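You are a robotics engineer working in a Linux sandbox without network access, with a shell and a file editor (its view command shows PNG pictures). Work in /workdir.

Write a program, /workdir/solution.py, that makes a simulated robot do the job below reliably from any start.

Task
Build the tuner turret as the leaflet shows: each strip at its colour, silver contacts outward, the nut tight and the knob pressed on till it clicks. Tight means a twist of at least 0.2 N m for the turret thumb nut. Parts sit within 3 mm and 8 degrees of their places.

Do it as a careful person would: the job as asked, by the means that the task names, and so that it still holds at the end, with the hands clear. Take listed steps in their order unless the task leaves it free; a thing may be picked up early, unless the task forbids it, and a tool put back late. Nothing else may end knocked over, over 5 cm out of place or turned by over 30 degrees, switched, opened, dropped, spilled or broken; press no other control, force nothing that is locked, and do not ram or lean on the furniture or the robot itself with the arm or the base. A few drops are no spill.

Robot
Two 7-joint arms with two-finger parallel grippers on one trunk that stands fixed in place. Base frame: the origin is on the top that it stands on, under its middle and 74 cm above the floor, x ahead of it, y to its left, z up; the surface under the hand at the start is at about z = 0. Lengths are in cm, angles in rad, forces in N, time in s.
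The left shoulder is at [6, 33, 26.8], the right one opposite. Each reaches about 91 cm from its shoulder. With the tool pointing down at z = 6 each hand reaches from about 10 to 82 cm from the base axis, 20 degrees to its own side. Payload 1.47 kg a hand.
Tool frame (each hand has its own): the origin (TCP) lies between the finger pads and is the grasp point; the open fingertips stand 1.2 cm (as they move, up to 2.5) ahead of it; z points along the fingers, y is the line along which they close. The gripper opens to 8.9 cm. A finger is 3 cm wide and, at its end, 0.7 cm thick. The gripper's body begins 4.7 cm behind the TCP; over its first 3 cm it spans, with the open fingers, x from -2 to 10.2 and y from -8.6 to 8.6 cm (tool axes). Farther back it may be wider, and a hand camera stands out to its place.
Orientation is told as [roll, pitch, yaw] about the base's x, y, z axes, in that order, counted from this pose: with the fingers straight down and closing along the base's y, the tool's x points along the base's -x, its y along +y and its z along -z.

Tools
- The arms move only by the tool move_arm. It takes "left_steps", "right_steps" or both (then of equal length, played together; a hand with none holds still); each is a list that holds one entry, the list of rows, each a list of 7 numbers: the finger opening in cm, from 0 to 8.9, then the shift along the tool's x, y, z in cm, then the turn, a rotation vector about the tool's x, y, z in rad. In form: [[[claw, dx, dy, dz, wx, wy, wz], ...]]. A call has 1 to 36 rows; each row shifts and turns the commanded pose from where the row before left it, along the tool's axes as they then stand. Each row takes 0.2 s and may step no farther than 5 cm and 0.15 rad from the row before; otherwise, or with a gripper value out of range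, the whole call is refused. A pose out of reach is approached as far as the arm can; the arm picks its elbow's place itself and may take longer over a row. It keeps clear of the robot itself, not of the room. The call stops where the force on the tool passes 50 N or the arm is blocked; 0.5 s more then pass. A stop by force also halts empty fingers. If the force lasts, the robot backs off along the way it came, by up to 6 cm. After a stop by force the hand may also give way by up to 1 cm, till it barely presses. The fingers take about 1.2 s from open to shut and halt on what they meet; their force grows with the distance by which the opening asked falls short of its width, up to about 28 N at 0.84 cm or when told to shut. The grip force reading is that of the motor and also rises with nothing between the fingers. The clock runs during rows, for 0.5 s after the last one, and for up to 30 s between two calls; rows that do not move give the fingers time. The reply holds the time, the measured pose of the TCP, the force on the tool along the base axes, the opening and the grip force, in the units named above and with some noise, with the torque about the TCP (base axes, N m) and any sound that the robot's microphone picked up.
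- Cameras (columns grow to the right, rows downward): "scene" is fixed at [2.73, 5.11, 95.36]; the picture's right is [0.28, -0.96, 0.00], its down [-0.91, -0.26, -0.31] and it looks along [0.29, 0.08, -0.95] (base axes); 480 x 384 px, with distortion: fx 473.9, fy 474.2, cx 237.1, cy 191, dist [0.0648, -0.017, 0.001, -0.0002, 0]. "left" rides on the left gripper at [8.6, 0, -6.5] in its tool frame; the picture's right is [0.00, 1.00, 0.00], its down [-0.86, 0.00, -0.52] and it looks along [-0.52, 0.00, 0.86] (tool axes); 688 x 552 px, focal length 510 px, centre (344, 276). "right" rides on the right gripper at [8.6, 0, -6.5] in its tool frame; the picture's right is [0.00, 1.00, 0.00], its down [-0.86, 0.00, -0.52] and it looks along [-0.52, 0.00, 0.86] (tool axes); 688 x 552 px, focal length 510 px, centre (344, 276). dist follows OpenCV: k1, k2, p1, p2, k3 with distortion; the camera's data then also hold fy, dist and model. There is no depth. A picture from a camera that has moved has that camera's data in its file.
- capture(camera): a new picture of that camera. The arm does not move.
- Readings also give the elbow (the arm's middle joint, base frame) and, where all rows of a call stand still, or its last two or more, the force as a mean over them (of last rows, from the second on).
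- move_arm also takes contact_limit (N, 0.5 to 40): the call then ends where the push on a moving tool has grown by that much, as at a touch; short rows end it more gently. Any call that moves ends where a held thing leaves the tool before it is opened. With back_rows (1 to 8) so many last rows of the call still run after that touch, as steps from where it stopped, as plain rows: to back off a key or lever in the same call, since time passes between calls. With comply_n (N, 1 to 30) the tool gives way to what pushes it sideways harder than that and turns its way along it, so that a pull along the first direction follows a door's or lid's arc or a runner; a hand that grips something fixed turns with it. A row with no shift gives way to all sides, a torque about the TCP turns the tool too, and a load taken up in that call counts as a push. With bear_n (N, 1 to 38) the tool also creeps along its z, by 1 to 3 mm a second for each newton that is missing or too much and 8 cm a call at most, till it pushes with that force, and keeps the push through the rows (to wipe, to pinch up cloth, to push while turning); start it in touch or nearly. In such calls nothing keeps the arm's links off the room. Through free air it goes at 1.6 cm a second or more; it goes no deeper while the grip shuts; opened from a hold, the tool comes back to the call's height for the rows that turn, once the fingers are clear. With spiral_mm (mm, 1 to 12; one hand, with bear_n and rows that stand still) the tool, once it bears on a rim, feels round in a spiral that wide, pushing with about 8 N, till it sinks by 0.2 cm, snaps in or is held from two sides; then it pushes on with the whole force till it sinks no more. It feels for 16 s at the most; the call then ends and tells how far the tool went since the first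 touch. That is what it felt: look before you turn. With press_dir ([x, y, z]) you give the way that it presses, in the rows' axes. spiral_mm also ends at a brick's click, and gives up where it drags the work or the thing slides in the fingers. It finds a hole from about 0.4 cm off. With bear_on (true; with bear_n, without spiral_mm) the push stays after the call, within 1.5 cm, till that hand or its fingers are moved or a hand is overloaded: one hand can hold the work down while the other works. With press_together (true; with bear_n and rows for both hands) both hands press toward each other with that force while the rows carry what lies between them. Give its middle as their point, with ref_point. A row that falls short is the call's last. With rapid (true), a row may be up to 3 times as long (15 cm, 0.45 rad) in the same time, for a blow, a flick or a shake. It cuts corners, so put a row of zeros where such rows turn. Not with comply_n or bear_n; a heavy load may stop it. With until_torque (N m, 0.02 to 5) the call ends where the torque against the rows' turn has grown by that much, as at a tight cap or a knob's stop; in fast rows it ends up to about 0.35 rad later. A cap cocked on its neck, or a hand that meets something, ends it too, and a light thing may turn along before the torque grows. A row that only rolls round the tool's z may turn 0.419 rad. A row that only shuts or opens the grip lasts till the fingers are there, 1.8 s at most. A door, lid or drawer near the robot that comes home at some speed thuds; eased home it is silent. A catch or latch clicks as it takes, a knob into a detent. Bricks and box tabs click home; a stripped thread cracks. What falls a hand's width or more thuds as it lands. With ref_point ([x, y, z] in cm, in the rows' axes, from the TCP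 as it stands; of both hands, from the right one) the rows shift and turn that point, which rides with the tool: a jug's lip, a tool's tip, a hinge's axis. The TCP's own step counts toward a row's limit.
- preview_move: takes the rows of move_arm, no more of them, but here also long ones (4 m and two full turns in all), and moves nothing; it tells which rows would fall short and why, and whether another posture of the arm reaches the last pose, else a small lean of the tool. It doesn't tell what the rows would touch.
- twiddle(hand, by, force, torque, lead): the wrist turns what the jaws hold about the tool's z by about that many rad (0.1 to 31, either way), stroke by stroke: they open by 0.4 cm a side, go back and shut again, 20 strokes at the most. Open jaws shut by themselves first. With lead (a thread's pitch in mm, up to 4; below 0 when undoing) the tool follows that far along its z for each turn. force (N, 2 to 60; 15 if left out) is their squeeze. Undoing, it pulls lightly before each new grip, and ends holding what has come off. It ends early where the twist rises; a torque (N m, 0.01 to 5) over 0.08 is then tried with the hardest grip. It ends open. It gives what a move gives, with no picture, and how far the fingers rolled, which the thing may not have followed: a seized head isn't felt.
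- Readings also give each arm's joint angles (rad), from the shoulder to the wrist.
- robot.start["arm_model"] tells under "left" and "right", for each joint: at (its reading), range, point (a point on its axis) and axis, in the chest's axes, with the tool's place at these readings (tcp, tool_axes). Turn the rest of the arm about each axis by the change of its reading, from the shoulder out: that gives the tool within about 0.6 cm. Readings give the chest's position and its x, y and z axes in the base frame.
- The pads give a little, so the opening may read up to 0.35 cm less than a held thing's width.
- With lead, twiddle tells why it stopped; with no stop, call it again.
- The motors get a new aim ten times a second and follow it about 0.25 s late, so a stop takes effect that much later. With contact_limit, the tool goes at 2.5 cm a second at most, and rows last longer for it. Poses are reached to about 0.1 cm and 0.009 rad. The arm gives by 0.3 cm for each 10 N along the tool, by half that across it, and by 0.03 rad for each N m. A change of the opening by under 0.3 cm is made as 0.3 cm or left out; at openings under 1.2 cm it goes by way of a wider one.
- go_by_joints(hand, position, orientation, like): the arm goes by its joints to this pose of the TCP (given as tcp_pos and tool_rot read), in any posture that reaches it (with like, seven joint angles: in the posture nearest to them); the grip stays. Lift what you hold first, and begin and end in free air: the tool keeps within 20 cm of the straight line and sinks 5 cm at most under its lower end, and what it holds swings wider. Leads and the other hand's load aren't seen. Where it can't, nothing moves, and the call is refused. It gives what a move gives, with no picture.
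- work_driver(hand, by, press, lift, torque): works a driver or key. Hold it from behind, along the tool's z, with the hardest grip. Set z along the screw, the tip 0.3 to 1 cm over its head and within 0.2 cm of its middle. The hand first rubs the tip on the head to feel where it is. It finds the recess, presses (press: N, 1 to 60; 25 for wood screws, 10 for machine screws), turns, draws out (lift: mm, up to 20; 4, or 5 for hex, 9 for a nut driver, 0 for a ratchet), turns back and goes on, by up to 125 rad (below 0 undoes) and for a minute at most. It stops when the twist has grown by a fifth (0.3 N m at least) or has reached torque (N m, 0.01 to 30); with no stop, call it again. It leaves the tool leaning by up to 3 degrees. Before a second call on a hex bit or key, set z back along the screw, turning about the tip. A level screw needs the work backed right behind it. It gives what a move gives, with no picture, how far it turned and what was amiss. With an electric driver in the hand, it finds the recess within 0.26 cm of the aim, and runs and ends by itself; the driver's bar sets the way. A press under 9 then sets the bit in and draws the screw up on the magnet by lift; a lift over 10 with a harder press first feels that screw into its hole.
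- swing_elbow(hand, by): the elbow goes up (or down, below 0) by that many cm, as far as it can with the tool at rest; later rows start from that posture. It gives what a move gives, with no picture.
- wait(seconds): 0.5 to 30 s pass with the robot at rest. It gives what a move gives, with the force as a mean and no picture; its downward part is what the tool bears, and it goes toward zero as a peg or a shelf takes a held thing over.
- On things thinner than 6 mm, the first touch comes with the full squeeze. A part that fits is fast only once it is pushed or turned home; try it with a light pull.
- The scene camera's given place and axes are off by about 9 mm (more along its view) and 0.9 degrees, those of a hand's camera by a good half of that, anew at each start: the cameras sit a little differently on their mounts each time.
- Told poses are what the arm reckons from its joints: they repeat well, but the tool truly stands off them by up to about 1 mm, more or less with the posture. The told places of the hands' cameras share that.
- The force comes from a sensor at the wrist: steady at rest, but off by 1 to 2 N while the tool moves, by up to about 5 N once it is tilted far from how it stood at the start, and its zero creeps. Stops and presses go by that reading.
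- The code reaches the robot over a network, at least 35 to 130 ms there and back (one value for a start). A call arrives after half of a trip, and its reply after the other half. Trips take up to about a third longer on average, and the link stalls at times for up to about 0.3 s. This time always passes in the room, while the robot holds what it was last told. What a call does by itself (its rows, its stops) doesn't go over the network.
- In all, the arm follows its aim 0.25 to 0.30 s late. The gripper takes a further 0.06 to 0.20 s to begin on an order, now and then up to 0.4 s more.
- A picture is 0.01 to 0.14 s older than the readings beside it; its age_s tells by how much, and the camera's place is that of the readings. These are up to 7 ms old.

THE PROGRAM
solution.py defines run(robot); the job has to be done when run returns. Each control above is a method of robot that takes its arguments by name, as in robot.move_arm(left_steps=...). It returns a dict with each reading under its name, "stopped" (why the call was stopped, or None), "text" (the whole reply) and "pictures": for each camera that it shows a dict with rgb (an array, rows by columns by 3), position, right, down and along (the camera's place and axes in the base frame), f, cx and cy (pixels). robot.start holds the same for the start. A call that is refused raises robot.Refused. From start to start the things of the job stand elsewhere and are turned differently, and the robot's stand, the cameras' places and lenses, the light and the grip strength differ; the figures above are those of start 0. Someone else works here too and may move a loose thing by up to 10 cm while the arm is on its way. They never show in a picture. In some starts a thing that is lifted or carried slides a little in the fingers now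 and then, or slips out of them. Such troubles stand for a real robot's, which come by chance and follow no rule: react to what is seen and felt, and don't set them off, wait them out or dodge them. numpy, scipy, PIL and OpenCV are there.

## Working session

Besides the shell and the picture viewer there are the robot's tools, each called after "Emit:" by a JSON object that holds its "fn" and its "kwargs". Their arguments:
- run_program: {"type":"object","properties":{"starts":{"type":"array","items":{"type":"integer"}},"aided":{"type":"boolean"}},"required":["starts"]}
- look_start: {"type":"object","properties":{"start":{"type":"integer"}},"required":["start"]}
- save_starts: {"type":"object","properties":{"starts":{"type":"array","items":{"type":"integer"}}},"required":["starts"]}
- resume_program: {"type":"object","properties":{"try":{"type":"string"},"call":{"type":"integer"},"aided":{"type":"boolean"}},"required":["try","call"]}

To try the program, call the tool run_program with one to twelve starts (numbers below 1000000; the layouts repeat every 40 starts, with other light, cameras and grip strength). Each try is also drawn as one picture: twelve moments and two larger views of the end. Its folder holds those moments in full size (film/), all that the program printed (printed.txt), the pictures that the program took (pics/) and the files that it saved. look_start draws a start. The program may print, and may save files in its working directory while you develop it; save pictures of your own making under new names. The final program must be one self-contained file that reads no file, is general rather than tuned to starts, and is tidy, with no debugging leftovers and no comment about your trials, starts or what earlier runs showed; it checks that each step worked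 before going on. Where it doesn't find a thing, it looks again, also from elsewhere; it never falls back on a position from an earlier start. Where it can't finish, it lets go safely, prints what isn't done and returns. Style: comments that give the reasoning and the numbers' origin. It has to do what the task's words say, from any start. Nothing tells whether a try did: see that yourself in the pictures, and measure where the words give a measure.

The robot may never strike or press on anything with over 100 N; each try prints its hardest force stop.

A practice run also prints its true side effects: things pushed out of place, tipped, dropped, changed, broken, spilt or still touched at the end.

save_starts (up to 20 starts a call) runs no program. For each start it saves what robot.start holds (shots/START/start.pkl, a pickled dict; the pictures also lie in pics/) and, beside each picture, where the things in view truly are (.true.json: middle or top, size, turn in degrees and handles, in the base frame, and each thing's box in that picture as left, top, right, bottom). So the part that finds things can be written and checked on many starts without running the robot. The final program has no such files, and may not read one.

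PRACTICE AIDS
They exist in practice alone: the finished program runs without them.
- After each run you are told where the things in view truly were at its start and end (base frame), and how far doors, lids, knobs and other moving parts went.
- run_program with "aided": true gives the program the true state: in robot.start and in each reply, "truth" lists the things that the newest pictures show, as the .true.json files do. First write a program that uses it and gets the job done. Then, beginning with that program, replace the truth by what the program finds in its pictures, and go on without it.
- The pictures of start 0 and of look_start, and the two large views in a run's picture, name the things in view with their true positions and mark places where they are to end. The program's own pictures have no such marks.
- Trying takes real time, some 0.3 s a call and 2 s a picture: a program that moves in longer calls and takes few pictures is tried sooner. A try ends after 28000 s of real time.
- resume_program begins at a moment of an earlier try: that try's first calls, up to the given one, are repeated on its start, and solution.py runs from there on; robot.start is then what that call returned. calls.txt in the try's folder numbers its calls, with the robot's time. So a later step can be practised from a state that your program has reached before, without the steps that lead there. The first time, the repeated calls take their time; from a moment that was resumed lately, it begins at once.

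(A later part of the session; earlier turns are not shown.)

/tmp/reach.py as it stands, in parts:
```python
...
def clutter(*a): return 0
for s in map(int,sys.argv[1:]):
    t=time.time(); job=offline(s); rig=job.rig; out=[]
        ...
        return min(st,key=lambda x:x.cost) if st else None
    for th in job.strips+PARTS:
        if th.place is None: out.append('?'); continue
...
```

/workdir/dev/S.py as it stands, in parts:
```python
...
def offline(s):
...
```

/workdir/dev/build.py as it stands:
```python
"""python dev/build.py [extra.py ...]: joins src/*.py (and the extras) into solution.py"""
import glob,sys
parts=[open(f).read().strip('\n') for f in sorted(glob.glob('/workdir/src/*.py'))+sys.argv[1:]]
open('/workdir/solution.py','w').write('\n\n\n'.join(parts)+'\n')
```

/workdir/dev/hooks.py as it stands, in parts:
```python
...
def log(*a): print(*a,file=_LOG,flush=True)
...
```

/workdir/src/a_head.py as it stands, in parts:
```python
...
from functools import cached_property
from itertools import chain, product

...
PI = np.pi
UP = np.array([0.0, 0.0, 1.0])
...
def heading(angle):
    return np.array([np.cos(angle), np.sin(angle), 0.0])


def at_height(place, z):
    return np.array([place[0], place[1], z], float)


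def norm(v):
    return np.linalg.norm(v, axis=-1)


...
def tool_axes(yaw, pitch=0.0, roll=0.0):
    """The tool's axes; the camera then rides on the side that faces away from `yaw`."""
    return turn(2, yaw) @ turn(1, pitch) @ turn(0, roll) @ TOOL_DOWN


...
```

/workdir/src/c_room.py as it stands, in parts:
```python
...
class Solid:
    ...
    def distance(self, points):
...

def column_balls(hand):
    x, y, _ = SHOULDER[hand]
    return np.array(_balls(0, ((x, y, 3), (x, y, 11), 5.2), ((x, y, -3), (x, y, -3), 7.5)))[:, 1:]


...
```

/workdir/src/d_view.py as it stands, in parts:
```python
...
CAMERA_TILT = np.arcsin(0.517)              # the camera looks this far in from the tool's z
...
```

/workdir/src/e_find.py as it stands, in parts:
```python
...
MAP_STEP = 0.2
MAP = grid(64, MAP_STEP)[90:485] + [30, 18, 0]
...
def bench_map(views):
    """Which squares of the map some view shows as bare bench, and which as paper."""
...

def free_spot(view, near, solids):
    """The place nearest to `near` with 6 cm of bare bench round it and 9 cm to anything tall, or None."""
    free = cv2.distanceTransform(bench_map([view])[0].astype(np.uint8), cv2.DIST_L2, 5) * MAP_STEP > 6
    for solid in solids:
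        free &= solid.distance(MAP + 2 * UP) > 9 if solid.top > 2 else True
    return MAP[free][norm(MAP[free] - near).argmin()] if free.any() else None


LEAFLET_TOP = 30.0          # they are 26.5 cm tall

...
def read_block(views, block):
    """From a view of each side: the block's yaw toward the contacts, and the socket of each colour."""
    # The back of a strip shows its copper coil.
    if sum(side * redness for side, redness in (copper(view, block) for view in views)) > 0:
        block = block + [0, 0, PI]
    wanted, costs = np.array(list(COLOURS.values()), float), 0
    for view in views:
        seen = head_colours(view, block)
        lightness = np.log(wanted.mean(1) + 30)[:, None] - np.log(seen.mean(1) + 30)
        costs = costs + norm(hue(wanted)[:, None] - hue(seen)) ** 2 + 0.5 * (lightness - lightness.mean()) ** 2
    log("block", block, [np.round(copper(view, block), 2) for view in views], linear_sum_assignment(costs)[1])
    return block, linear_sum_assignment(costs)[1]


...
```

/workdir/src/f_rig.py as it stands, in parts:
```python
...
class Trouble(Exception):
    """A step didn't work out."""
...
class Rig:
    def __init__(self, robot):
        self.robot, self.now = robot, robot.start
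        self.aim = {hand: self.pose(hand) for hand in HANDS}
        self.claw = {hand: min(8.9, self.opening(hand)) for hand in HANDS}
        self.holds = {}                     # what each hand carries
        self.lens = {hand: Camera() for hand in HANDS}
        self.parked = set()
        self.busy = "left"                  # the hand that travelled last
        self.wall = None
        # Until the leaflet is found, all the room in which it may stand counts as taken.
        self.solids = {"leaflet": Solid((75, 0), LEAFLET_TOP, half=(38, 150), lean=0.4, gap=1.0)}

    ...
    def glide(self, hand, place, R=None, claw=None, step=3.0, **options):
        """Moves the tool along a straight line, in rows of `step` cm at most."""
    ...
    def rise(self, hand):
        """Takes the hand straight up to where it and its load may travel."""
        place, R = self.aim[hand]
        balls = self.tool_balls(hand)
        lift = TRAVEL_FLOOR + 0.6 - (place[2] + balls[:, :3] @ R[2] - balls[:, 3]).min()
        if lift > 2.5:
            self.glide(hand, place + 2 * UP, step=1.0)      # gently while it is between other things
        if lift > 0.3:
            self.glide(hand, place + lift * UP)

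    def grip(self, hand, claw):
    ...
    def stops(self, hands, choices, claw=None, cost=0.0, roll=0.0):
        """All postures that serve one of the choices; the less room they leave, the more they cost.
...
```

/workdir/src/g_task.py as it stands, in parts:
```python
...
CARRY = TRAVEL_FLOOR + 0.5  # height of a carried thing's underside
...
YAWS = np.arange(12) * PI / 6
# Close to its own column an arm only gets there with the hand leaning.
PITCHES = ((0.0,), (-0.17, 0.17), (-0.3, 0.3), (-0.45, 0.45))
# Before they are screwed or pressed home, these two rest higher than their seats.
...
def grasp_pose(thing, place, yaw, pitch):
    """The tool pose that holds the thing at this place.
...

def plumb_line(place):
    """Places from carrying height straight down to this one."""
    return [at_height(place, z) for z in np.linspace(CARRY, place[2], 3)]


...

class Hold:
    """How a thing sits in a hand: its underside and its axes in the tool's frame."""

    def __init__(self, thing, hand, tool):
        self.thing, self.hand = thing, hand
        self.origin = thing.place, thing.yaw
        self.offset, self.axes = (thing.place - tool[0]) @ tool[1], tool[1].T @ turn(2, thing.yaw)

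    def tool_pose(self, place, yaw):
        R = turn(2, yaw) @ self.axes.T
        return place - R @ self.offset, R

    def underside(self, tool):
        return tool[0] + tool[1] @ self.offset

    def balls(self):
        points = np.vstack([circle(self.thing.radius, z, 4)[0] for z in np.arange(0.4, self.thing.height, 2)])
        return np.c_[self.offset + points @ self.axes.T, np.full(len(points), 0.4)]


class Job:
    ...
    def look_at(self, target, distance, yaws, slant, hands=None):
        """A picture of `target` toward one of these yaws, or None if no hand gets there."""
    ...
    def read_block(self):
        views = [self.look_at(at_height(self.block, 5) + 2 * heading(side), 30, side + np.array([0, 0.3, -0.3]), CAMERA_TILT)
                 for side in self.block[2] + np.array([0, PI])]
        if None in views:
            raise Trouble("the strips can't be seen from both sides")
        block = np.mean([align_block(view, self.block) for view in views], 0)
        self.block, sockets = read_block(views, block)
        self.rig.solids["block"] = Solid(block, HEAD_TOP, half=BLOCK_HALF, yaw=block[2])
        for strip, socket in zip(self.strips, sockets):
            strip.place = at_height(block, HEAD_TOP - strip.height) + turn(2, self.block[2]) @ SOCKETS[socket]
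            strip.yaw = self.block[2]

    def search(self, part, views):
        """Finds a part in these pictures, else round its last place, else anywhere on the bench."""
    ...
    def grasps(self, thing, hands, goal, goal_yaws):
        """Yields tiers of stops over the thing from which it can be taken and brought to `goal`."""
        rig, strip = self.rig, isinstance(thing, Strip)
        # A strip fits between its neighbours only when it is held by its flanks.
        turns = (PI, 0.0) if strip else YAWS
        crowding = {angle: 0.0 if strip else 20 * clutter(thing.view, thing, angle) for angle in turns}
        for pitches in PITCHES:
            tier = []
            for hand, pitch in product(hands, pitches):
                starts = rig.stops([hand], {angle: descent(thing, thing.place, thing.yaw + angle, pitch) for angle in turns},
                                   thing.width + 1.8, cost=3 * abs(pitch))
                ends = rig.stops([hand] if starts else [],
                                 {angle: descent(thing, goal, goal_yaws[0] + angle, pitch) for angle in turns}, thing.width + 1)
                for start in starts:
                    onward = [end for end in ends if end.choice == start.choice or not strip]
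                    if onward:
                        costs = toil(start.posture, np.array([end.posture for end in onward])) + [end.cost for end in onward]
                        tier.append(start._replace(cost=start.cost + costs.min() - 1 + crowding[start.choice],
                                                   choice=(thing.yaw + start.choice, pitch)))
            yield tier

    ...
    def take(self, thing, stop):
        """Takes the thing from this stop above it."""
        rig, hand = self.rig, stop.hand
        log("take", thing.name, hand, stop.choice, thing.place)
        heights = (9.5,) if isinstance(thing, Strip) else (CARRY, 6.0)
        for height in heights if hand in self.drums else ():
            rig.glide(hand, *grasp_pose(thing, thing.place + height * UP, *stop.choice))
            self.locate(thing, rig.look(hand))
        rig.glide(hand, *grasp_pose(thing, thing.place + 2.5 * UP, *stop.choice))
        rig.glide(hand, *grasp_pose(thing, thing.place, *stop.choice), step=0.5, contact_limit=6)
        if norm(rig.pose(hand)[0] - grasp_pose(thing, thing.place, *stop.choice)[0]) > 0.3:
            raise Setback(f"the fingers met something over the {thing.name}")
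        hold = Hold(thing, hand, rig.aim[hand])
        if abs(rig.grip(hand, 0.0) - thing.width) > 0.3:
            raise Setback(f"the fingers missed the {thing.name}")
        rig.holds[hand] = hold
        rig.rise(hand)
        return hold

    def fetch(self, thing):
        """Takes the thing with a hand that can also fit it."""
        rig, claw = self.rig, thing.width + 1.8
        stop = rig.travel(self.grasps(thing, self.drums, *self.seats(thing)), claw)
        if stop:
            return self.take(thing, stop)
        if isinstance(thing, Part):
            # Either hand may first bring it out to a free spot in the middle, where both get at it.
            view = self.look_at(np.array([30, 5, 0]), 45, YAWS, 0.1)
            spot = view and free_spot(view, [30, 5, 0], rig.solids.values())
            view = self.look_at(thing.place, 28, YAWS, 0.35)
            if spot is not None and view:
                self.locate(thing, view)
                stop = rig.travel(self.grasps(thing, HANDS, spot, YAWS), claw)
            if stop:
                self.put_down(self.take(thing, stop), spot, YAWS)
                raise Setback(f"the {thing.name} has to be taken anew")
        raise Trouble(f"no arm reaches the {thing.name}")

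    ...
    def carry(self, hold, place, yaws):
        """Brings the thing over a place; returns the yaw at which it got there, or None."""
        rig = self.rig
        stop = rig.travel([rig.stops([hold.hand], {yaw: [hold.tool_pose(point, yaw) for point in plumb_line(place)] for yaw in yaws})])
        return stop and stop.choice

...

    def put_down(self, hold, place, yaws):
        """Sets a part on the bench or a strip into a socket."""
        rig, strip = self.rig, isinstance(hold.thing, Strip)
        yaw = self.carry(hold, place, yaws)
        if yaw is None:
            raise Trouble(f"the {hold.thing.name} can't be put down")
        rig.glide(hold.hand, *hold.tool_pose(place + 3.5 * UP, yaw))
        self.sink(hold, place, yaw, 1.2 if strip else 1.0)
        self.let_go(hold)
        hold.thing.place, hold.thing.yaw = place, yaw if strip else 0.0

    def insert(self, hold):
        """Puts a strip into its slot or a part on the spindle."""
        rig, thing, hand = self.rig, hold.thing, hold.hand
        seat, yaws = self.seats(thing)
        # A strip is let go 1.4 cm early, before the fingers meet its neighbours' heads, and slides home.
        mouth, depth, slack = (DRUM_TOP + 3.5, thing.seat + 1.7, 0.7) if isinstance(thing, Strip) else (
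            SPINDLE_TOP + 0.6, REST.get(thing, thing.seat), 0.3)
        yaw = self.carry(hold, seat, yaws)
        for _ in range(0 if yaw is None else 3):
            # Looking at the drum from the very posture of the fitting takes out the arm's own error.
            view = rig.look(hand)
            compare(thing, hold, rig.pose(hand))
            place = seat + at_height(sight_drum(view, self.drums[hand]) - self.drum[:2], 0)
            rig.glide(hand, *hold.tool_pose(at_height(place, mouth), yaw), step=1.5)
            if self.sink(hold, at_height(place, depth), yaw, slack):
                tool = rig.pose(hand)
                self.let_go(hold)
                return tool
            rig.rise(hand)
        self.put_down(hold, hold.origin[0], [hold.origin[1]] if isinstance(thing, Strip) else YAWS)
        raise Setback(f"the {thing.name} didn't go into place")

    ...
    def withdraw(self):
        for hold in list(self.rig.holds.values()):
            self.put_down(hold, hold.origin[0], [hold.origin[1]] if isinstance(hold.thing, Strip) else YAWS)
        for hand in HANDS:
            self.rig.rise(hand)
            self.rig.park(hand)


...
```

View /workdir/viz/t.png

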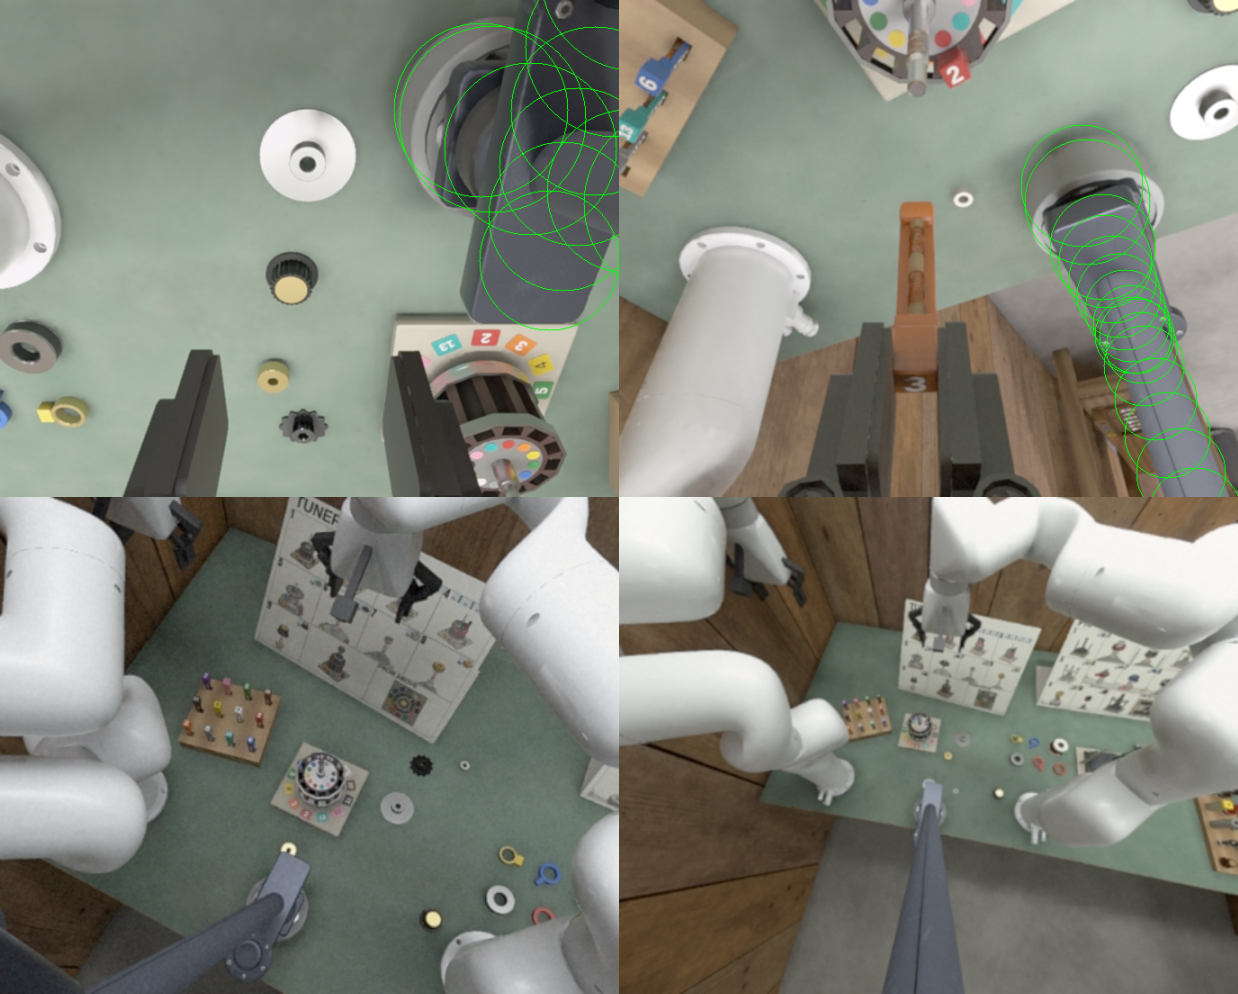

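```bash
cd /workdir && grep -h "^block \[" runs/01[678]*/log.txt | cut -c1-130; tail -n 3 /tmp/r1.txt /tmp/r2.txt | cut -c1-200; python - <<'E'
exec(open('dev/S.py').read())
for s in (5,27,29,14):
    job=offline(s); print(s,job.block,job.rig.wall)
E
```

```text
block [25.95 29.89  2.7 ] [array([1. , 0.1]), array([-1.  ,  0.55])] [ 7  8  5  2 11  0  9  6  3  4  1 10]
block [26.53 45.36  3.07] [array([1.  , 0.08]), array([-1.  ,  0.59])] [ 7  8  5  2 11  0  9  6  3  4  1 10]
block [28.01 25.02  3.47] [array([1.  , 0.15]), array([-1.  ,  0.46])] [ 7  8  5  2 11  0  9  6  3  4  1 10]
block [30.95 23.86  3.17] [array([1.  , 0.11]), array([-1.  ,  0.55])] [ 7  8  5  2 11  0  9  6  3  4  1 10]
block [17.68 48.82  3.19] [array([1.  , 0.08]), array([-1.  ,  0.48])] [ 7  8  5  2 11  0  9  6  3  4  1 10]
block [15.2  51.15  3.25] [array([1.  , 0.11]), array([-1.  ,  0.57])] [ 7  8  5  2 11  0  9  6  3  4  1 10]
block [31.33 49.37  2.82] [array([1.  , 0.13]), array([-1.  ,  0.55])] [ 7  8  5  2 11  0  9  6  3  4  1 10]
==> /tmp/r1.txt <==
17 [22.  3.] lr r+0 l-3 l+0 l+0 l+0 l+0 l+0 l+0 r+0 l+0 l+0 l+0 r+0 r+0 r+0 l+0 ? blk 0.0 0.3 nut (0.0, 2.4) 30s
18 [27.  8.] lr l+0 l+0 l+0 l+0 l+0 l+0 l+0 l+0 l+0 l+0 l+0 l+0 r+0 r+0 r+0 l+0 ? blk 0.0 0.0 nut (0.0, 2.4) 34s
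19 [27.  8.] lr l+0 l-4 l+0 l+0 l+0 l+0 l-4 l+0 r+0 l+0 l+0 l-2 r+0 r+0 ? ? l+0 blk 0.0 None nut (0.0, 2.4) 28s

==> /tmp/r2.txt <==
34 [27.  8.] lr l+0 l+0 l+0 l+0 l+0 l+0 l+0 l+0 l+0 l+0 l+0 l+0 r+0 r+0 r+0 r+0 ? blk 0.0 0.2 nut (0.0, 2.4) 31s
35 [27. 28.] lr l+0 l+0 l+0 l+0 l-3!6 l+0 l+0 l+0 l+0 l+0 l+0 l+0 l+0 l+0 ? l+0 l+0 blk 0.0 0.5 nut (0.0, 2.4) 24s
36 [27.  8.] lr l+0 l+0 l+0 l+0 l+0 l+0 l+0 l+0 l+0 l+0 l+0 l+0 l+0 r+0 r+0 l+0 ? blk 0.0 1.7 nut (0.0, 2.4) 29s
5 [24.8  30.2  -3.19] 53.487742363890746
27 [22.15 28.05 -3.53] 53.73555340635946
29 [26.57 34.2  -3.16] 59.341376315328816
14 [24.36 27.11 -3.26] 54.22044775274632
```

```bash
cd /workdir && python - <<'E'
def sub(p,*pairs):
    s=open(p).read()
    for a,b in pairs:
        assert a in s,(p,a); s=s.replace(a,b)
    open(p,'w').write(s)
open('/workdir/dev/sub.py','w').write('''def sub(p,*pairs):
    p='/workdir/'+p; s=open(p).read()
    for a,b in pairs:
        assert s.count(a)==1,(p,s.count(a),a); s=s.replace(a,b)
    open(p,'w').write(s)
def cut(p,a,b,new):
    p='/workdir/'+p; s=open(p).read(); i=s.index(a); j=s.index(b,i) if b else len(s)
    open(p,'w').write(s[:i]+new+s[j:])
''')
exec(open('/workdir/dev/sub.py').read())
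sub('src/a_head.py',("import chain, product","import chain, islice, product"))
sub('src/c_room.py',("((x, y, -3), (x, y, -3), 7.5)))","((x, y, -3), (x, y, -3), 7.5),\n                           ((x - 7, y, 4), (x - 7, y, 7), 3.5)))"),
 ('def column_balls(hand):\n','def column_balls(hand):\n    """The column that an arm stands on, its foot and the sockets at its back."""\n'))
sub('src/e_find.py',('''    # The back of a strip shows its copper coil.
    if sum(side * redness for side''','''    # The back of a strip shows its copper coil, with a redness of about 0.5; the front has about 0.1.
    if sum(side * (redness - 0.3) for side'''),("From a view of each side: the","From views of its front or back: the"))
sub('src/f_rig.py',('''        self.busy = "left"                  # the hand that travelled last
''','''        self.busy = "left"                  # the hand that travelled last
        self.way_up = UP                    # and the way by which it has to leave the work, for 1 cm up
'''),('''        """Takes the hand straight up to''','''        """Takes the hand up to'''),
("place + 2 * UP, step=1.0)      # gently","place + 2 * self.way_up, step=1.0)     # gently"),
("            self.glide(hand, place + lift * UP)\n","            self.glide(hand, place + lift * self.way_up)\n        self.way_up = UP\n"))
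cut('src/g_task.py','def plumb_line','class Hold','''def approach(thing, yaw, pitch):
    """The way to a thing on the bench, for 1 cm up: along the fingers, which gets under the mast's beam.
    Only a strip has to leave its socket straight up."""
    along = tool_axes(yaw, pitch)[:, 2]
    return along / along[2] if isinstance(thing, Part) else UP


def way_down(place, way_up=UP):
    """Places on a straight line from carrying height to this one."""
    return [place + height * way_up for height in np.linspace(CARRY - place[2], 0, 4)]


def descent(thing, place, yaw, pitch, way_up=UP):
    return [grasp_pose(thing, point, yaw, pitch) for point in way_down(place, way_up)]


''')
sub('src/g_task.py',("(-0.45, 0.45))","(-0.45, 0.45), (-0.6, 0.6))"),
("for point in plumb_line(place)] for yaw","for point in way_down(place)] for yaw"),
('''                starts = rig.stops([hand], {angle: descent(thing, thing.place, thing.yaw + angle, pitch) for angle in turns},
                                   thing.width + 1.8, cost=3 * abs(pitch))
''','''                starts = rig.stops([hand], {angle: descent(thing, thing.place, thing.yaw + angle, pitch,
                                                           approach(thing, angle, pitch)) for angle in turns},
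                                   thing.width + 1.8, cost=3 * abs(pitch))
'''),
('''        heights = (9.5,)''','''        rig.way_up = approach(thing, *stop.choice)
        heights = (9.5,)'''),
("thing.place + height * UP, *stop.choice","thing.place + height * rig.way_up, *stop.choice"),
("thing.place + 2.5 * UP, *stop.choice","thing.place + 2.5 * rig.way_up, *stop.choice"))
cut('src/g_task.py','        views = [self.look_at(at_height(self.block','        block = np.mean','''        looks = (self.look_at(at_height(self.block, 5) + 2 * heading(side), 30, side + np.array(offsets), CAMERA_TILT)
                 for offsets in ((0, 0.25, -0.25), (0.4, -0.4)) for side in self.block[2] + np.array([0, PI]))
        views = list(islice(filter(None, looks), 2))
        if not views:
            raise Trouble("the strips can't be seen from close by")
''')
sub('src/g_task.py',('''            view = self.look_at(np.array([30, 5, 0]), 45, YAWS, 0.1)
            spot = view and free_spot(view, [30, 5, 0], rig.solids.values())
            view = self.look_at(thing.place, 28, YAWS, 0.35)
''','''            spot, view = self.free_spot(), self.look_at(thing.place, 28, YAWS, 0.35)
'''),('''    def put_down(self''','''    def free_spot(self):
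        """A place near the middle of the bench with 6 cm of bare bench round it, well off anything tall."""
        free = cv2.distanceTransform(bench_map(self.views)[0].astype(np.uint8), cv2.DIST_L2, 5) * MAP_STEP > 6
        for solid in self.rig.solids.values():
            free &= solid.distance(MAP + 3 * UP) > 9 if solid.top > 3 else True
        return MAP[free][norm(MAP[free] - [30, 5, 0]).argmin()] if free.any() else None

    def put_back(self, hold):
        place, yaw = hold.origin
        if isinstance(hold.thing, Strip):
            self.put_down(hold, place, [yaw])
        else:
            spot = self.free_spot()
            self.put_down(hold, place if spot is None else spot, YAWS)

    def put_down(self'''),
("        self.put_down(hold, hold.origin[0], [hold.origin[1]] if isinstance(thing, Strip) else YAWS)\n","        self.put_back(hold)\n"),
("            self.put_down(hold, hold.origin[0], [hold.origin[1]] if isinstance(hold.thing, Strip) else YAWS)\n","            self.put_back(hold)\n"))
cut('src/e_find.py','def free_spot','LEAFLET_TOP =','')
E
sed -i 's/for th in job.strips+PARTS:/for th in (job.strips if "S" in sys.argv[1] else [])+PARTS:/; s/sys.argv\[1:\]/sys.argv[2:]/' /tmp/reach.py
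export OMP_NUM_THREADS=1; (python /tmp/reach.py P 22 3 16 12 > /tmp/r1.txt 2>&1 &) ; timeout 570 python /tmp/reach.py S 32 37 38 39 > /tmp/r2.txt 2>&1; cat /tmp/r1.txt /tmp/r2.txt
```

```text
22 [22.  3.] lr r+0 r+0 r+0 r-2!5 ? blk 0.0 0.4 nut (0.0, 2.4) 51s
3 [22.  3.] lr r+0 r+0 r-4 l+0 ? blk 0.0 0.0 nut (0.0, 2.4) 45s
32 [27.  8.] lr l+0 l+0 l+0 l+0 l+0 l+0 l+0 l+0 l+0 l+0 l+0 l+0 r+0 l-4 ? l+0 l-2 blk 0.0 0.0 nut (0.0, 2.4) 59s
37 [22. 33.] l l-4 l-2 l+2 l+0 l+3!6 l+0 l+0 l+0 l+0 l+0 l+2 l-2 l+0 l+0 ? l+3 l+0 blk 0.0 0.1 nut (0.7, 2.4) 27s
38 [22. 23.] lr l+0 l+0 l+0 l+0 l+0 l+0 l+0 l+0 l+0 l+0 l+0 l+0 l+0 l+0 l+0 ? ? blk 0.0 5.2 nut (0.0, 2.4) 24s
39 [22.  8.] lr l+0 l-4 l+0 l+0 l+0 l+0 l-2 l+0 l+0 l+0 l+0 l+0 r+0 ? ? ? l+0 blk 0.0 1.1 nut (0.0, 2.4) 31s
```

```bash
cd /workdir && python dev/build.py dev/hooks.py && python -c "import ast;ast.parse(open('solution.py').read())"
```

```text
(no output)
```

Emit:
{"fn": "run_program", "kwargs": {"starts": [22,37], "aided": true}}

```text
start 22: the program ran to its end; ended at 1258 s after 648 calls; force stops 0; side effects: none; picture: runs/021_start22/film.png
truly, at the start (base frame, cm): red channel strip middle [27.5, 18.0, 3.9], turned -79.0 degrees; orange channel strip middle [20.3, 28.8, 3.9], turned -79.0 degrees; yellow channel strip middle [26.0, 25.8, 3.9], turned -79.0 degrees; green channel strip middle [31.7, 22.8, 3.9], turned -79.0 degrees; blue channel strip middle [22.6, 17.0, 3.9], turned -79.0 degrees; purple channel strip middle [30.2, 30.7, 3.9], turned -79.0 degrees; grey channel strip middle [21.1, 24.9, 3.9], turned -79.0 degrees; white channel strip middle [26.7, 21.9, 3.9], turned -79.0 degrees; brown channel strip middle [32.4, 18.9, 3.9], turned -79.0 degrees; black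 channel strip middle [25.2, 29.7, 3.9], turned -79.0 degrees; pink channel strip middle [30.9, 26.8, 3.9], turned -79.0 degrees; teal channel strip middle [21.8, 21.0, 3.9], turned -79.0 degrees; retaining plate middle [25.1, -11.0, 0.7], turned 81.0 degrees; detent star middle [34.6, -11.9, 0.6], turned 97.0 degrees; nylon collar middle [37.9, -18.9, 0.5], turned -72.0 degrees; turret thumb nut middle [9.4, 2.8, 0.7], turned -23.0 degrees
truly, at the end (base frame, cm): red channel strip middle [18.7, 3.0, 6.2], turned -91.0 degrees; orange channel strip middle [19.1, 4.6, 6.2], turned -120.0 degrees; yellow channel strip middle [20.3, 5.8, 6.2], turned -152.0 degrees; green channel strip middle [22.0, 6.3, 6.2], turned 180.0 degrees; blue channel strip middle [23.6, 5.8, 6.2], turned 151.0 degrees; purple channel strip middle [24.8, 4.6, 6.2], turned 120.0 degrees; grey channel strip middle [25.3, 3.0, 6.2], turned 88.0 degrees; white channel strip middle [24.9, 1.4, 6.2], turned 57.0 degrees; brown channel strip middle [23.7, 0.1, 6.2], turned 30.0 degrees; black channel strip middle [22.0, -0.3, 6.2], turned 0.0 degrees; pink channel strip middle [20.3, 0.1, 6.2], turned -31.0 degrees; teal channel strip middle [19.1, 1.3, 6.2], turned -60.0 degrees; retaining plate middle [22.0, 3.0, 10.4], turned 77.0 degrees; detent star middle [22.0, 3.0, 11.6], turned 131.0 degrees; nylon collar middle [22.0, 3.0, 12.7], turned -42.0 degrees; turret thumb nut middle [22.0, 3.0, 13.9], turned -29.0 degrees

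start 37: the program ran to its end; ended at 965 s after 538 calls; force stops 0; side effects: none; picture: runs/021_start37/film.png
truly, at the start (base frame, cm): red channel strip middle [15.9, 45.2, 3.9], turned -83.0 degrees; orange channel strip middle [9.6, 56.5, 3.9], turned -83.0 degrees; yellow channel strip middle [15.0, 53.1, 3.9], turned -83.0 degrees; green channel strip middle [20.4, 49.7, 3.9], turned -83.0 degrees; blue channel strip middle [10.9, 44.6, 3.9], turned -83.0 degrees; purple channel strip middle [19.5, 57.7, 3.9], turned -83.0 degrees; grey channel strip middle [10.0, 52.6, 3.9], turned -83.0 degrees; white channel strip middle [15.5, 49.2, 3.9], turned -83.0 degrees; brown channel strip middle [20.9, 45.8, 3.9], turned -83.0 degrees; black channel strip middle [14.6, 57.1, 3.9], turned -83.0 degrees; pink channel strip middle [20.0, 53.7, 3.9], turned -83.0 degrees; teal channel strip middle [10.5, 48.6, 3.9], turned -83.0 degrees; retaining plate middle [22.4, 19.4, 0.7], turned -98.0 degrees; detent star middle [35.2, 25.7, 0.6], turned 160.0 degrees; turret thumb nut middle [5.8, 19.4, 0.7], turned 48.0 degrees; channel knob middle [31.9, 16.4, 1.0], turned 87.0 degrees
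truly, at the end (base frame, cm): red channel strip middle [18.7, 33.0, 6.2], turned -90.0 degrees; yellow channel strip middle [20.4, 35.8, 6.2], turned -150.0 degrees; green channel strip middle [22.0, 36.3, 6.2], turned 180.0 degrees; blue channel strip middle [23.7, 35.9, 6.2], turned 150.0 degrees; purple channel strip middle [24.9, 34.6, 6.2], turned 123.0 degrees; grey channel strip middle [25.3, 33.0, 6.2], turned 90.0 degrees; white channel strip middle [24.8, 31.3, 6.2], turned 60.0 degrees; brown channel strip middle [23.6, 30.1, 6.2], turned 30.0 degrees; black channel strip middle [22.0, 29.7, 6.2], turned -3.0 degrees; pink channel strip middle [20.3, 30.2, 6.2], turned -30.0 degrees; teal channel strip middle [19.1, 31.3, 6.2], turned -60.0 degrees; retaining plate middle [22.0, 33.0, 10.4], turned -53.0 degrees; detent star middle [22.0, 33.0, 11.6], turned -174.0 degrees; nylon collar middle [22.0, 33.0, 12.7], turned -16.0 degrees; turret thumb nut middle [22.0, 33.0, 13.9], turned 3.0 degrees; channel knob middle [22.0, 33.0, 15.8], turned 119.0 degrees
```

```bash
cd /workdir; cat > dev/rep.sh <<'E'
#!/bin/bash
# short report of runs
for d in "$@"; do echo "## $d $(cat $d/printed.txt | cut -c1-300 | tail -4)"; 
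grep -h "SETBACK\|SLID\|LOST\|^refused\|no route\|^star \|go_by_joints\|^search" $d/log.txt | grep -v "^search.*\(1\.0\|0\.[89]\)[0-9]*), arr" | cut -c1-200 | head -${N:-14}
echo "spirals $(grep -c spiral_mm $d/log.txt) legs $(grep -c '^leg' $d/log.txt) twiddles $(grep -c twiddle $d/log.txt) firm $(grep until_torque $d/log.txt | grep -c stopped)/$(grep -c until_torque $d/log.txt) snap $(grep -c snap $d/log.txt) thud $(grep -c thud $d/log.txt)"; done
E
chmod +x dev/rep.sh; dev/rep.sh runs/021*; grep -h "^take" runs/021*/log.txt | cut -c1-110 | sed 's/np.float64//' | tail -22
```

```text
## runs/021_start22 
SETBACK the grey strip isn't where it was
SLID black strip 449.6 go_by_joints [0.07 0.   0.26] dtilt 0 [28.2, 11.7, 20.7] open 1.2
SETBACK the fingers missed the retaining plate
refused left [-1.11  0.01 -0.24  2.09  0.    1.05  0.22] [-0.81  0.01 -0.55  2.08  0.01  1.05  0.74] it found no way there; nothing moved
refused left [-0.79  0.18 -0.16  2.08 -0.7   1.08  1.48] [-1.24  0.01 -0.12  2.08  0.    1.05  1.26] it found no way there; nothing moved
SLID retaining plate 648.5 move_arm [-0.1   0.05  1.97] dtilt 0 [16.1, -12.6, 0.7] open 1.79
LOST in move_arm 649.1 stopped in row 1 (left hand): the held thing left the tool; the commanded pose is now the measured one []
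SETBACK the retaining plate slipped out of the fingers
refused left [-1.11  0.01 -0.25  2.09  0.    1.04  1.78] [-1.02  0.01 -0.33  2.08  0.    1.05  1.26] it found no way there; nothing moved
refused left [-1.11  0.01 -0.25  2.09  0.    1.04  1.78] [-0.88  0.01 -0.47  2.08  0.01  1.05  0.74] it found no way there; nothing moved
refused left [-0.8   0.18 -0.15  2.08 -0.71  1.09  1.49] [-1.12  0.01 -0.24  2.08  0.    1.05  1.26] it found no way there; nothing moved
refused left [-0.8   0.18 -0.15  2.08 -0.71  1.09  1.49] [-0.98  0.01 -0.37  2.08  0.    1.05  0.74] it found no way there; nothing moved
SETBACK the retaining plate has to be taken anew
star 0.23545575 -6.768726315534499
spirals 3 legs 143 twiddles 16 firm 3/3 snap 1 thud 0
## runs/021_start37 
  go_by_joints left t=406.6 p=[18.96, 29.83, 20.55] F=[0.1, -0.3, -0.2] o=3.0 {'position': [23.72902617994434, 39.60068347698242, 23.885465017193006]} ["stopped (left hand): the arm was blocked (arm n
star 0.087687105 4.898837943332345
star 0.10173352 2.1197014181722107
SLID nylon collar 603.2 move_arm [-0.23  0.03  0.14] dtilt 0 [13.0, 24.3, 2.5] open 1.6
spirals 3 legs 110 twiddles 16 firm 3/3 snap 1 thud 0
take retaining plate left ((3.141592653589793), 0.0) [16.04 -9.7   0.  ]
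take detent star left ((4.1887902047863905), 0.0) [ 34.7  -11.83   0.  ]
take nylon collar right ((3.141592653589793), 0.0) [ 38.07 -18.96   0.  ]
take thumb nut right ((4.1887902047863905), -0.17) [9.49 2.91 0.  ]
take knob right ((4.1887902047863905), -0.45) [ 10.06 -23.13   0.  ]
take red strip left ((3.2527343071506394), -0.45) [15.85 45.19  0.5 ]
take orange strip left ((3.2527343071506394), -0.17) [ 9.55 56.56  0.5 ]
take yellow strip left ((3.2527343071506394), -0.17) [14.97 53.14  0.5 ]
take green strip left ((3.2527343071506394), 0.0) [20.38 49.72  0.5 ]
take blue strip left ((3.2527343071506394), -0.45) [10.88 44.64  0.5 ]
take purple strip left ((6.3943269607404325), 0.0) [19.49 57.67  0.5 ]
take grey strip left ((6.3943269607404325), 0.0) [10.   52.59  0.5 ]
take white strip left ((6.3943269607404325), 0.0) [15.41 49.17  0.5 ]
take brown strip left ((3.2527343071506394), 0.0) [20.82 45.75  0.5 ]
take black strip left ((6.3943269607404325), 0.0) [14.52 57.12  0.5 ]
take pink strip left ((6.3943269607404325), 0.17) [19.93 53.7   0.5 ]
take teal strip left ((3.2527343071506394), -0.17) [10.44 48.61  0.5 ]
take retaining plate left ((3.141592653589793), 0.0) [22.36 19.46  0.  ]
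take detent star left ((3.665191429188092), 0.0) [35.59 26.28  0.  ]
take nylon collar left ((2.0943951023931953), -0.45) [12.94 25.92  0.  ]
take thumb nut left ((2.6179938779914944), -0.3) [ 6.11 20.29  0.  ]
take knob left ((2.0943951023931953), 0.0) [32.2  17.13  0.  ]
```

```bash
cd /workdir && sed -n '/===== retaining/,/===== nylon/p' runs/021_start22/log.txt | grep -v "^leg\|^refused\|^travel" | cut -c1-170 | sed 's/np.float64//g'; sed -n '/===== grey/,/===== white/p' runs/021_start22/log.txt | grep "head\|pict\|TRUTH"; grep -B7 -A6 "arm was blocked" runs/021_start37/log.txt | cut -c1-330; grep -B6 -A12 "SLID black" runs/021_start22/log.txt | cut -c1-170
```

```text
===== retaining plate
search retaining plate ((0.9177224636077881), array([ 25.16, -10.93,   0.  ]))
  move_arm right t=541.3 p=[38.63, -36.26, 64.07] F=[0.5, 0.0, 0.2] o=3.93  
take retaining plate right ((2.6179938779914944), 0.0) [ 25.16 -10.93   0.  ]
  move_arm right t=545.3 p=[25.16, -10.89, 20.96] F=[0.3, 0.4, 0.2] o=3.93  
picture v053_right_plate
part retaining plate [ 25.14 -10.91] 1.0 0.72
TRUTH retaining plate lying err [-0.04 -0.09  0.  ] tilt 0 dyaw -9.0
  move_arm right t=548.2 p=[25.14, -10.85, 8.94] F=[-0.1, 0.5, 0.1] o=3.93  
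picture v054_right_plate
part retaining plate [ 25.23 -11.01] 0.99 0.48
TRUTH retaining plate lying err [-0.13  0.01  0.  ] tilt 0 dyaw -9.0
  move_arm right t=550.6 p=[25.2, -11.0, 5.44] F=[0.2, 0.4, -0.1] o=3.93  
  move_arm right t=552.4 p=[25.19, -10.96, 2.88] F=[0.5, 0.7, 0.1] o=3.93 {'contact_limit': 6} 
  move_arm right t=553.9 p=[25.19, -10.94, 3.0] F=[0.4, 0.5, 0.0] o=0.0  
SETBACK the fingers missed the retaining plate
  move_arm right t=555.3 p=[25.19, -10.94, 2.99] F=[0.2, 0.5, 0.0] o=3.2  
  move_arm right t=556.3 p=[25.17, -10.99, 4.91] F=[0.3, 0.3, 0.0] o=3.2  
  move_arm right t=558.2 p=[25.23, -10.99, 20.61] F=[0.4, 0.3, 0.3] o=3.2  
picture v055_right_plate
search retaining plate ((0.9985840320587158), array([ 16.15, -12.57,   0.  ]))
  move_arm left t=570.8 p=[52.32, 11.14, 80.11] F=[1.6, 0.9, 0.8] o=3.93  
  move_arm left t=621.1 p=[16.12, -12.55, 20.9] F=[0.5, 0.4, 0.1] o=8.89  
picture v056_left_plate
part retaining plate [ 16.05 -12.67] 1.0 0.59
TRUTH retaining plate lying err [ 0.05 -0.03  0.  ] tilt 0 dyaw -8.0
  move_arm left t=636.3 p=[23.57, -12.23, 16.87] F=[0.3, 0.4, -0.7] o=4.0  
take retaining plate left ((0.0), 0.0) [ 16.05 -12.67   0.  ]
  move_arm left t=638.8 p=[16.1, -12.68, 20.95] F=[0.4, 0.2, 0.0] o=4.0  
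picture v057_left_plate
part retaining plate [ 16.03 -12.67] 1.0 0.72
TRUTH retaining plate lying err [ 0.07 -0.03  0.  ] tilt 0 dyaw -8.0
  move_arm left t=641.8 p=[16.04, -12.67, 8.98] F=[0.5, 0.4, 0.2] o=4.0  
picture v058_left_plate
part retaining plate [ 15.94 -12.66] 0.97 0.58
TRUTH retaining plate lying err [ 0.16 -0.04  0.  ] tilt 0 dyaw -8.0
  move_arm left t=644.2 p=[16.01, -12.68, 5.42] F=[0.4, 0.4, 0.1] o=4.0  
  move_arm left t=646.0 p=[16.0, -12.65, 2.91] F=[0.5, 0.3, 0.0] o=4.0 {'contact_limit': 6} 
  move_arm left t=647.5 p=[16.0, -12.66, 2.92] F=[0.5, 0.5, 0.2] o=2.16  
  move_arm left t=648.5 p=[16.0, -12.65, 4.92] F=[0.4, 0.4, -0.1] o=1.79  
SLID retaining plate 648.5 move_arm [-0.1   0.05  1.97] dtilt 0 [16.1, -12.6, 0.7] open 1.79
LOST in move_arm 649.1 stopped in row 1 (left hand): the held thing left the tool; the commanded pose is now the measured one []
SETBACK the retaining plate slipped out of the fingers
  move_arm left t=650.5 p=[16.01, -12.65, 5.42] F=[0.4, 0.5, 0.0] o=3.2  
  move_arm left t=651.6 p=[15.97, -12.59, 7.45] F=[0.5, 0.2, -0.1] o=3.2  
  move_arm left t=653.2 p=[15.96, -12.57, 20.58] F=[0.5, 0.6, -0.1] o=3.2  
picture v059_left_plate
search retaining plate ((0.998293936252594), array([ 16.11, -12.57,   0.  ]))
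  move_arm left t=661.6 p=[15.95, -12.59, 20.62] F=[0.4, 0.4, -0.1] o=4.0  
  move_arm left t=706.0 p=[16.08, -12.58, 20.92] F=[0.6, 0.3, 0.1] o=8.89  
picture v060_left_plate
part retaining plate [ 16.08 -12.6 ] 1.0 0.54
TRUTH retaining plate lying err [ 0.02 -0.    0.  ] tilt 0 dyaw -13.0
  move_arm left t=719.2 p=[23.57, -12.26, 16.82] F=[0.3, 0.3, -0.6] o=3.95  
take retaining plate left ((1.5707963267948966), 0.0) [ 16.08 -12.6    0.  ]
  move_arm left t=725.5 p=[16.08, -12.59, 20.98] F=[0.4, 0.3, 0.0] o=3.95  
picture v061_left_plate
part retaining plate [ 16.11 -12.6 ] 1.0 0.61
TRUTH retaining plate lying err [-0.01 -0.    0.  ] tilt 0 dyaw -13.0
  move_arm left t=728.5 p=[16.09, -12.64, 8.93] F=[0.5, 0.3, -0.1] o=3.95  
picture v062_left_plate
part retaining plate [ 16.11 -12.65] 1.0 0.61
TRUTH retaining plate lying err [-0.01  0.05  0.  ] tilt 0 dyaw -13.0
  move_arm left t=730.8 p=[16.18, -12.69, 5.45] F=[0.5, 0.3, 0.1] o=3.95  
  move_arm left t=732.7 p=[16.1, -12.68, 2.98] F=[0.4, 0.4, 0.1] o=3.95 {'contact_limit': 6} 
  move_arm left t=734.1 p=[16.08, -12.68, 2.96] F=[0.4, 0.6, 0.3] o=2.16  
  move_arm left t=735.1 p=[16.13, -12.6, 4.93] F=[0.4, 0.4, -0.9] o=2.16  
  move_arm left t=737.0 p=[16.15, -12.59, 21.06] F=[0.2, 0.5, -1.1] o=2.16  
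  move_arm left t=741.8 p=[15.96, -9.81, 6.47] F=[0.3, -0.1, -0.7] o=2.16  
  move_arm left t=745.2 p=[15.99, -9.88, 2.94] F=[0.4, 0.6, 0.3] o=2.13 {'contact_limit': 5} ["stopped in row 13 (left hand): the force on the tool changed by as much as 
  move_arm left t=746.5 p=[15.95, -9.78, 2.95] F=[0.4, 0.5, 0.1] o=3.17  
  move_arm left t=747.5 p=[15.98, -9.77, 4.97] F=[0.3, 0.5, -0.2] o=3.17  
  move_arm left t=749.3 p=[15.96, -9.71, 20.58] F=[0.3, 0.5, 0.1] o=3.17  
SETBACK the retaining plate has to be taken anew
picture v063_left_plate
search retaining plate ((0.9986929893493652), array([16.04, -9.7 ,  0.  ]))
  move_arm left t=758.3 p=[15.97, -9.79, 20.62] F=[0.4, 0.4, 0.0] o=3.95  
take retaining plate left ((3.141592653589793), 0.0) [16.04 -9.7   0.  ]
  move_arm left t=762.3 p=[16.06, -9.71, 20.92] F=[0.3, 0.4, 0.1] o=3.95  
picture v064_left_plate
part retaining plate [16.07 -9.71] 1.0 0.65
TRUTH retaining plate lying err [-0.07  0.01  0.  ] tilt 0 dyaw -13.0
  move_arm left t=765.2 p=[16.0, -9.7, 8.98] F=[0.5, 0.0, 0.2] o=3.95  
picture v065_left_plate
part retaining plate [16.09 -9.65] 1.0 0.56
TRUTH retaining plate lying err [-0.09 -0.05  0.  ] tilt 0 dyaw -13.0
  move_arm left t=767.5 p=[16.09, -9.59, 5.43] F=[0.4, 0.4, 0.2] o=3.95  
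  move_arm left t=769.4 p=[16.14, -9.67, 2.97] F=[0.4, 0.4, 0.1] o=3.95 {'contact_limit': 6} 
  move_arm left t=770.8 p=[16.14, -9.68, 2.97] F=[0.4, 0.3, 0.3] o=2.21  
  move_arm left t=771.8 p=[16.11, -9.55, 4.93] F=[0.5, 0.3, -0.9] o=2.21  
  move_arm left t=773.7 p=[16.05, -9.6, 21.04] F=[0.7, 0.3, -0.8] o=2.21  
picture v066_left_plate
TRUTH retaining plate held err [-0.17  0.02 -0.03] tilt 0 dyaw -12.9
drum seen [-0.01  0.03] 0.68
  move_arm left t=777.9 p=[22.03, 3.06, 19.69] F=[0.6, 0.4, -0.7] o=2.21  
  move_arm left t=783.7 p=[22.04, 3.04, 12.61] F=[0.7, 0.7, 0.7] o=2.21 {'contact_limit': 5} ["stopped in row 25 (left hand): the force on the tool changed by as much as 
  move_arm left t=784.9 p=[22.04, 3.04, 12.6] F=[0.5, 0.4, 0.1] o=3.12  
  move_arm left t=785.9 p=[22.05, 3.01, 14.64] F=[0.5, 0.4, -0.1] o=3.12  
  move_arm left t=787.0 p=[21.94, 3.09, 20.64] F=[0.3, 0.3, 0.0] o=3.12  
picture v067_left_plate
===== detent star
search detent star ((0.9998224973678589), array([ 34.7 , -11.83,   0.  ]))
  move_arm left t=796.5 p=[21.95, 3.1, 20.6] F=[0.4, 0.4, -0.1] o=3.64  
take detent star left ((4.1887902047863905), 0.0) [ 34.7  -11.83   0.  ]
  move_arm left t=800.1 p=[34.72, -11.8, 20.93] F=[0.4, 0.5, 0.0] o=3.64  
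picture v068_left_star
part detent star [ 34.67 -11.81] 0.75 0.62
TRUTH detent star lying err [-0.07 -0.09  0.  ] tilt 0 dyaw 7.0
  move_arm left t=803.0 p=[34.58, -11.76, 8.92] F=[0.3, 0.6, 0.0] o=3.64  
picture v069_left_star
part detent star [ 34.72 -11.73] 0.65 0.46
TRUTH detent star lying err [-0.12 -0.17  0.  ] tilt 0 dyaw 7.0
  move_arm left t=805.3 p=[34.7, -11.76, 5.49] F=[0.5, 0.4, 0.1] o=3.64  
  move_arm left t=807.1 p=[34.69, -11.74, 2.92] F=[0.4, 0.4, 0.1] o=3.64 {'contact_limit': 6} 
  move_arm left t=808.6 p=[34.7, -11.74, 2.93] F=[0.4, 0.3, 0.7] o=1.95  
  move_arm left t=809.6 p=[34.64, -11.69, 4.91] F=[0.2, 0.4, -0.6] o=1.95  
  move_arm left t=811.6 p=[34.68, -11.74, 20.99] F=[0.5, 0.4, -0.5] o=1.95  
picture v070_left_star
TRUTH detent star held err [-0.08 -0.05 -0.  ] tilt 0 dyaw 7.1
drum seen [0.01 0.  ] 0.33
  move_arm left t=817.6 p=[22.05, 3.0, 19.78] F=[0.4, 0.5, -0.4] o=1.95  
  move_arm left t=820.2 p=[22.03, 3.01, 17.38] F=[0.5, 0.6, -0.3] o=1.95 {'contact_limit': 5} ["stopped in row 10 (left hand): the force on the tool changed by as much as
  move_arm left t=821.5 p=[22.01, 3.01, 17.05] F=[0.3, 0.5, -0.5] o=1.95 {'bear_n': 4} 
  move_arm left t=830.5 p=[21.93, 3.09, 13.96] F=[1.5, 0.5, 0.5] o=1.95 {'bear_n': 4, 'spiral_mm': 3} ['the left tool went since the first touch: [-0.1, 0.01, -0.04]', 's
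  move_arm left t=831.7 p=[21.93, 3.09, 13.96] F=[0.5, 0.5, 0.1] o=2.89  
  move_arm left t=832.8 p=[21.91, 3.1, 15.99] F=[0.3, 0.4, -0.1] o=2.89  
  move_arm left t=833.8 p=[21.96, 3.05, 20.64] F=[0.3, 0.5, 0.1] o=2.89  
picture v071_left_star
star 0.23545575 -6.768726315534499
  move_arm left t=836.0 p=[21.93, 3.07, 15.95] F=[0.1, 0.6, 0.3] o=2.89  
  move_arm left t=837.5 p=[21.96, 3.08, 13.99] F=[0.4, 0.5, 0.2] o=2.89 {'contact_limit': 6} 
  move_arm left t=838.9 p=[21.95, 3.09, 13.98] F=[0.7, 0.6, 0.3] o=1.95  
  move_arm left t=839.7 p=[21.96, 3.09, 13.98] F=[0.6, 0.5, 0.1] o=1.95  
  move_arm left t=840.8 p=[21.96, 3.09, 13.98] F=[0.3, 0.4, 0.1] o=2.89  
  move_arm left t=841.8 p=[21.97, 3.06, 16.02] F=[0.4, 0.5, -0.1] o=2.89  
  move_arm left t=842.8 p=[21.93, 3.1, 20.62] F=[0.3, 0.4, 0.1] o=2.89  
picture v072_left_star
star 0.17104384 1.2974126921053273
===== nylon collar
picture v034_left_grey
head [ 0.05 -0.16 -0.  ] 0.66 0.38
picture v035_left_grey
head [-0.   -0.14  0.  ] 0.63 0.47
TRUTH grey channel strip lying err [0.06 0.06 0.  ] tilt 0 dyaw 0.6
picture v036_left_grey
TRUTH grey channel strip held err [0.04 0.03 0.06] tilt 1 dyaw -0.1
picture v037_left_grey
  move_arm left t=399.9 p=[21.99, 29.82, 14.47] F=[0.1, -0.2, -0.4] o=2.2  
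  move_arm left t=401.1 p=[22.01, 29.79, 20.6] F=[0.1, -0.1, -0.3] o=2.2  
  move_arm left t=402.5 p=[18.96, 29.82, 20.56] F=[0.3, -0.1, -0.1] o=2.2  
picture v040_left_black
===== pink strip
  move_arm left t=405.8 p=[18.96, 29.82, 20.55] F=[0.4, -0.2, -0.2] o=3.0  
travel left 1.6 2.3 [-0.49 -0.38  1.06  2.15 -2.74 -1.37  0.28]
  go_by_joints left t=406.6 p=[18.96, 29.83, 20.55] F=[0.1, -0.3, -0.2] o=3.0 {'position': [23.72902617994434, 39.60068347698242, 23.885465017193006]} ["stopped (left hand): the arm was blocked (arm near the robot's body); the commanded pose is now the measured one"]
leg left off 1.23 [23.73 39.6  23.89] -0.9
travel left 2.0 4.1 [-0.7   0.61  2.03  2.15  2.76 -1.36  1.41]
leg left off 0.02 [34.79 55.19 29.03] 4.4
leg left off 0.06 [47.28 62.96 48.11] 4.7
leg left off 0.07 [56.5  51.19 51.15] 1.7
leg left off 0.03 [49.61 45.33 31.99] 3.7
  move_arm left t=440.5 p=[25.2, 29.76, 8.7] F=[0.2, 0.2, 0.1] o=2.99 {'contact_limit': 6} 
  move_arm left t=441.9 p=[25.19, 29.76, 8.7] F=[0.2, 0.3, 0.1] o=1.2  
  move_arm left t=442.9 p=[25.18, 29.76, 10.76] F=[0.2, 0.3, -0.2] o=1.2  
  move_arm left t=444.8 p=[25.12, 29.79, 26.35] F=[0.4, 0.5, 0.0] o=1.2  
travel left 0.0 1.5 [-2.21  0.51  1.5   1.8   2.62 -1.34  0.99]
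leg left off 0.07 [28.71 22.28 26.25] 2.1
SLID black strip 449.6 go_by_joints [0.07 0.   0.26] dtilt 0 [28.2, 11.7, 20.7] open 1.2
leg left off 0.02 [28.26 11.3  25.79] 0.4
leg left off 0.02 [22.03 -0.22 26.25] 3.0
picture v045_left_black
TRUTH black channel strip held err [ 0.04 -0.05  0.18] tilt 1 dyaw 0.1
drum seen [ 0.03 -0.03] 0.83
  move_arm left t=454.6 p=[22.03, -0.3, 19.49] F=[0.2, 0.3, 0.0] o=1.2  
  move_arm left t=460.0 p=[22.0, -0.35, 12.35] F=[0.1, -0.6, -0.1] o=1.2 {'contact_limit': 5} 
  move_arm left t=461.1 p=[22.0, -0.35, 12.35] F=[0.2, 0.3, 0.0] o=2.21  
  move_arm left t=462.1 p=[22.0, -0.35, 14.4] F=[0.2, 0.4, 0.1] o=2.21  
  move_arm left t=463.3 p=[22.08, -0.3, 20.49] F=[0.2, 0.3, -0.3] o=2.21  
  move_arm left t=464.4 p=[25.08, -0.34, 20.51] F=[0.1, 0.3, -0.2] o=2.21  
picture v046_left_black
```

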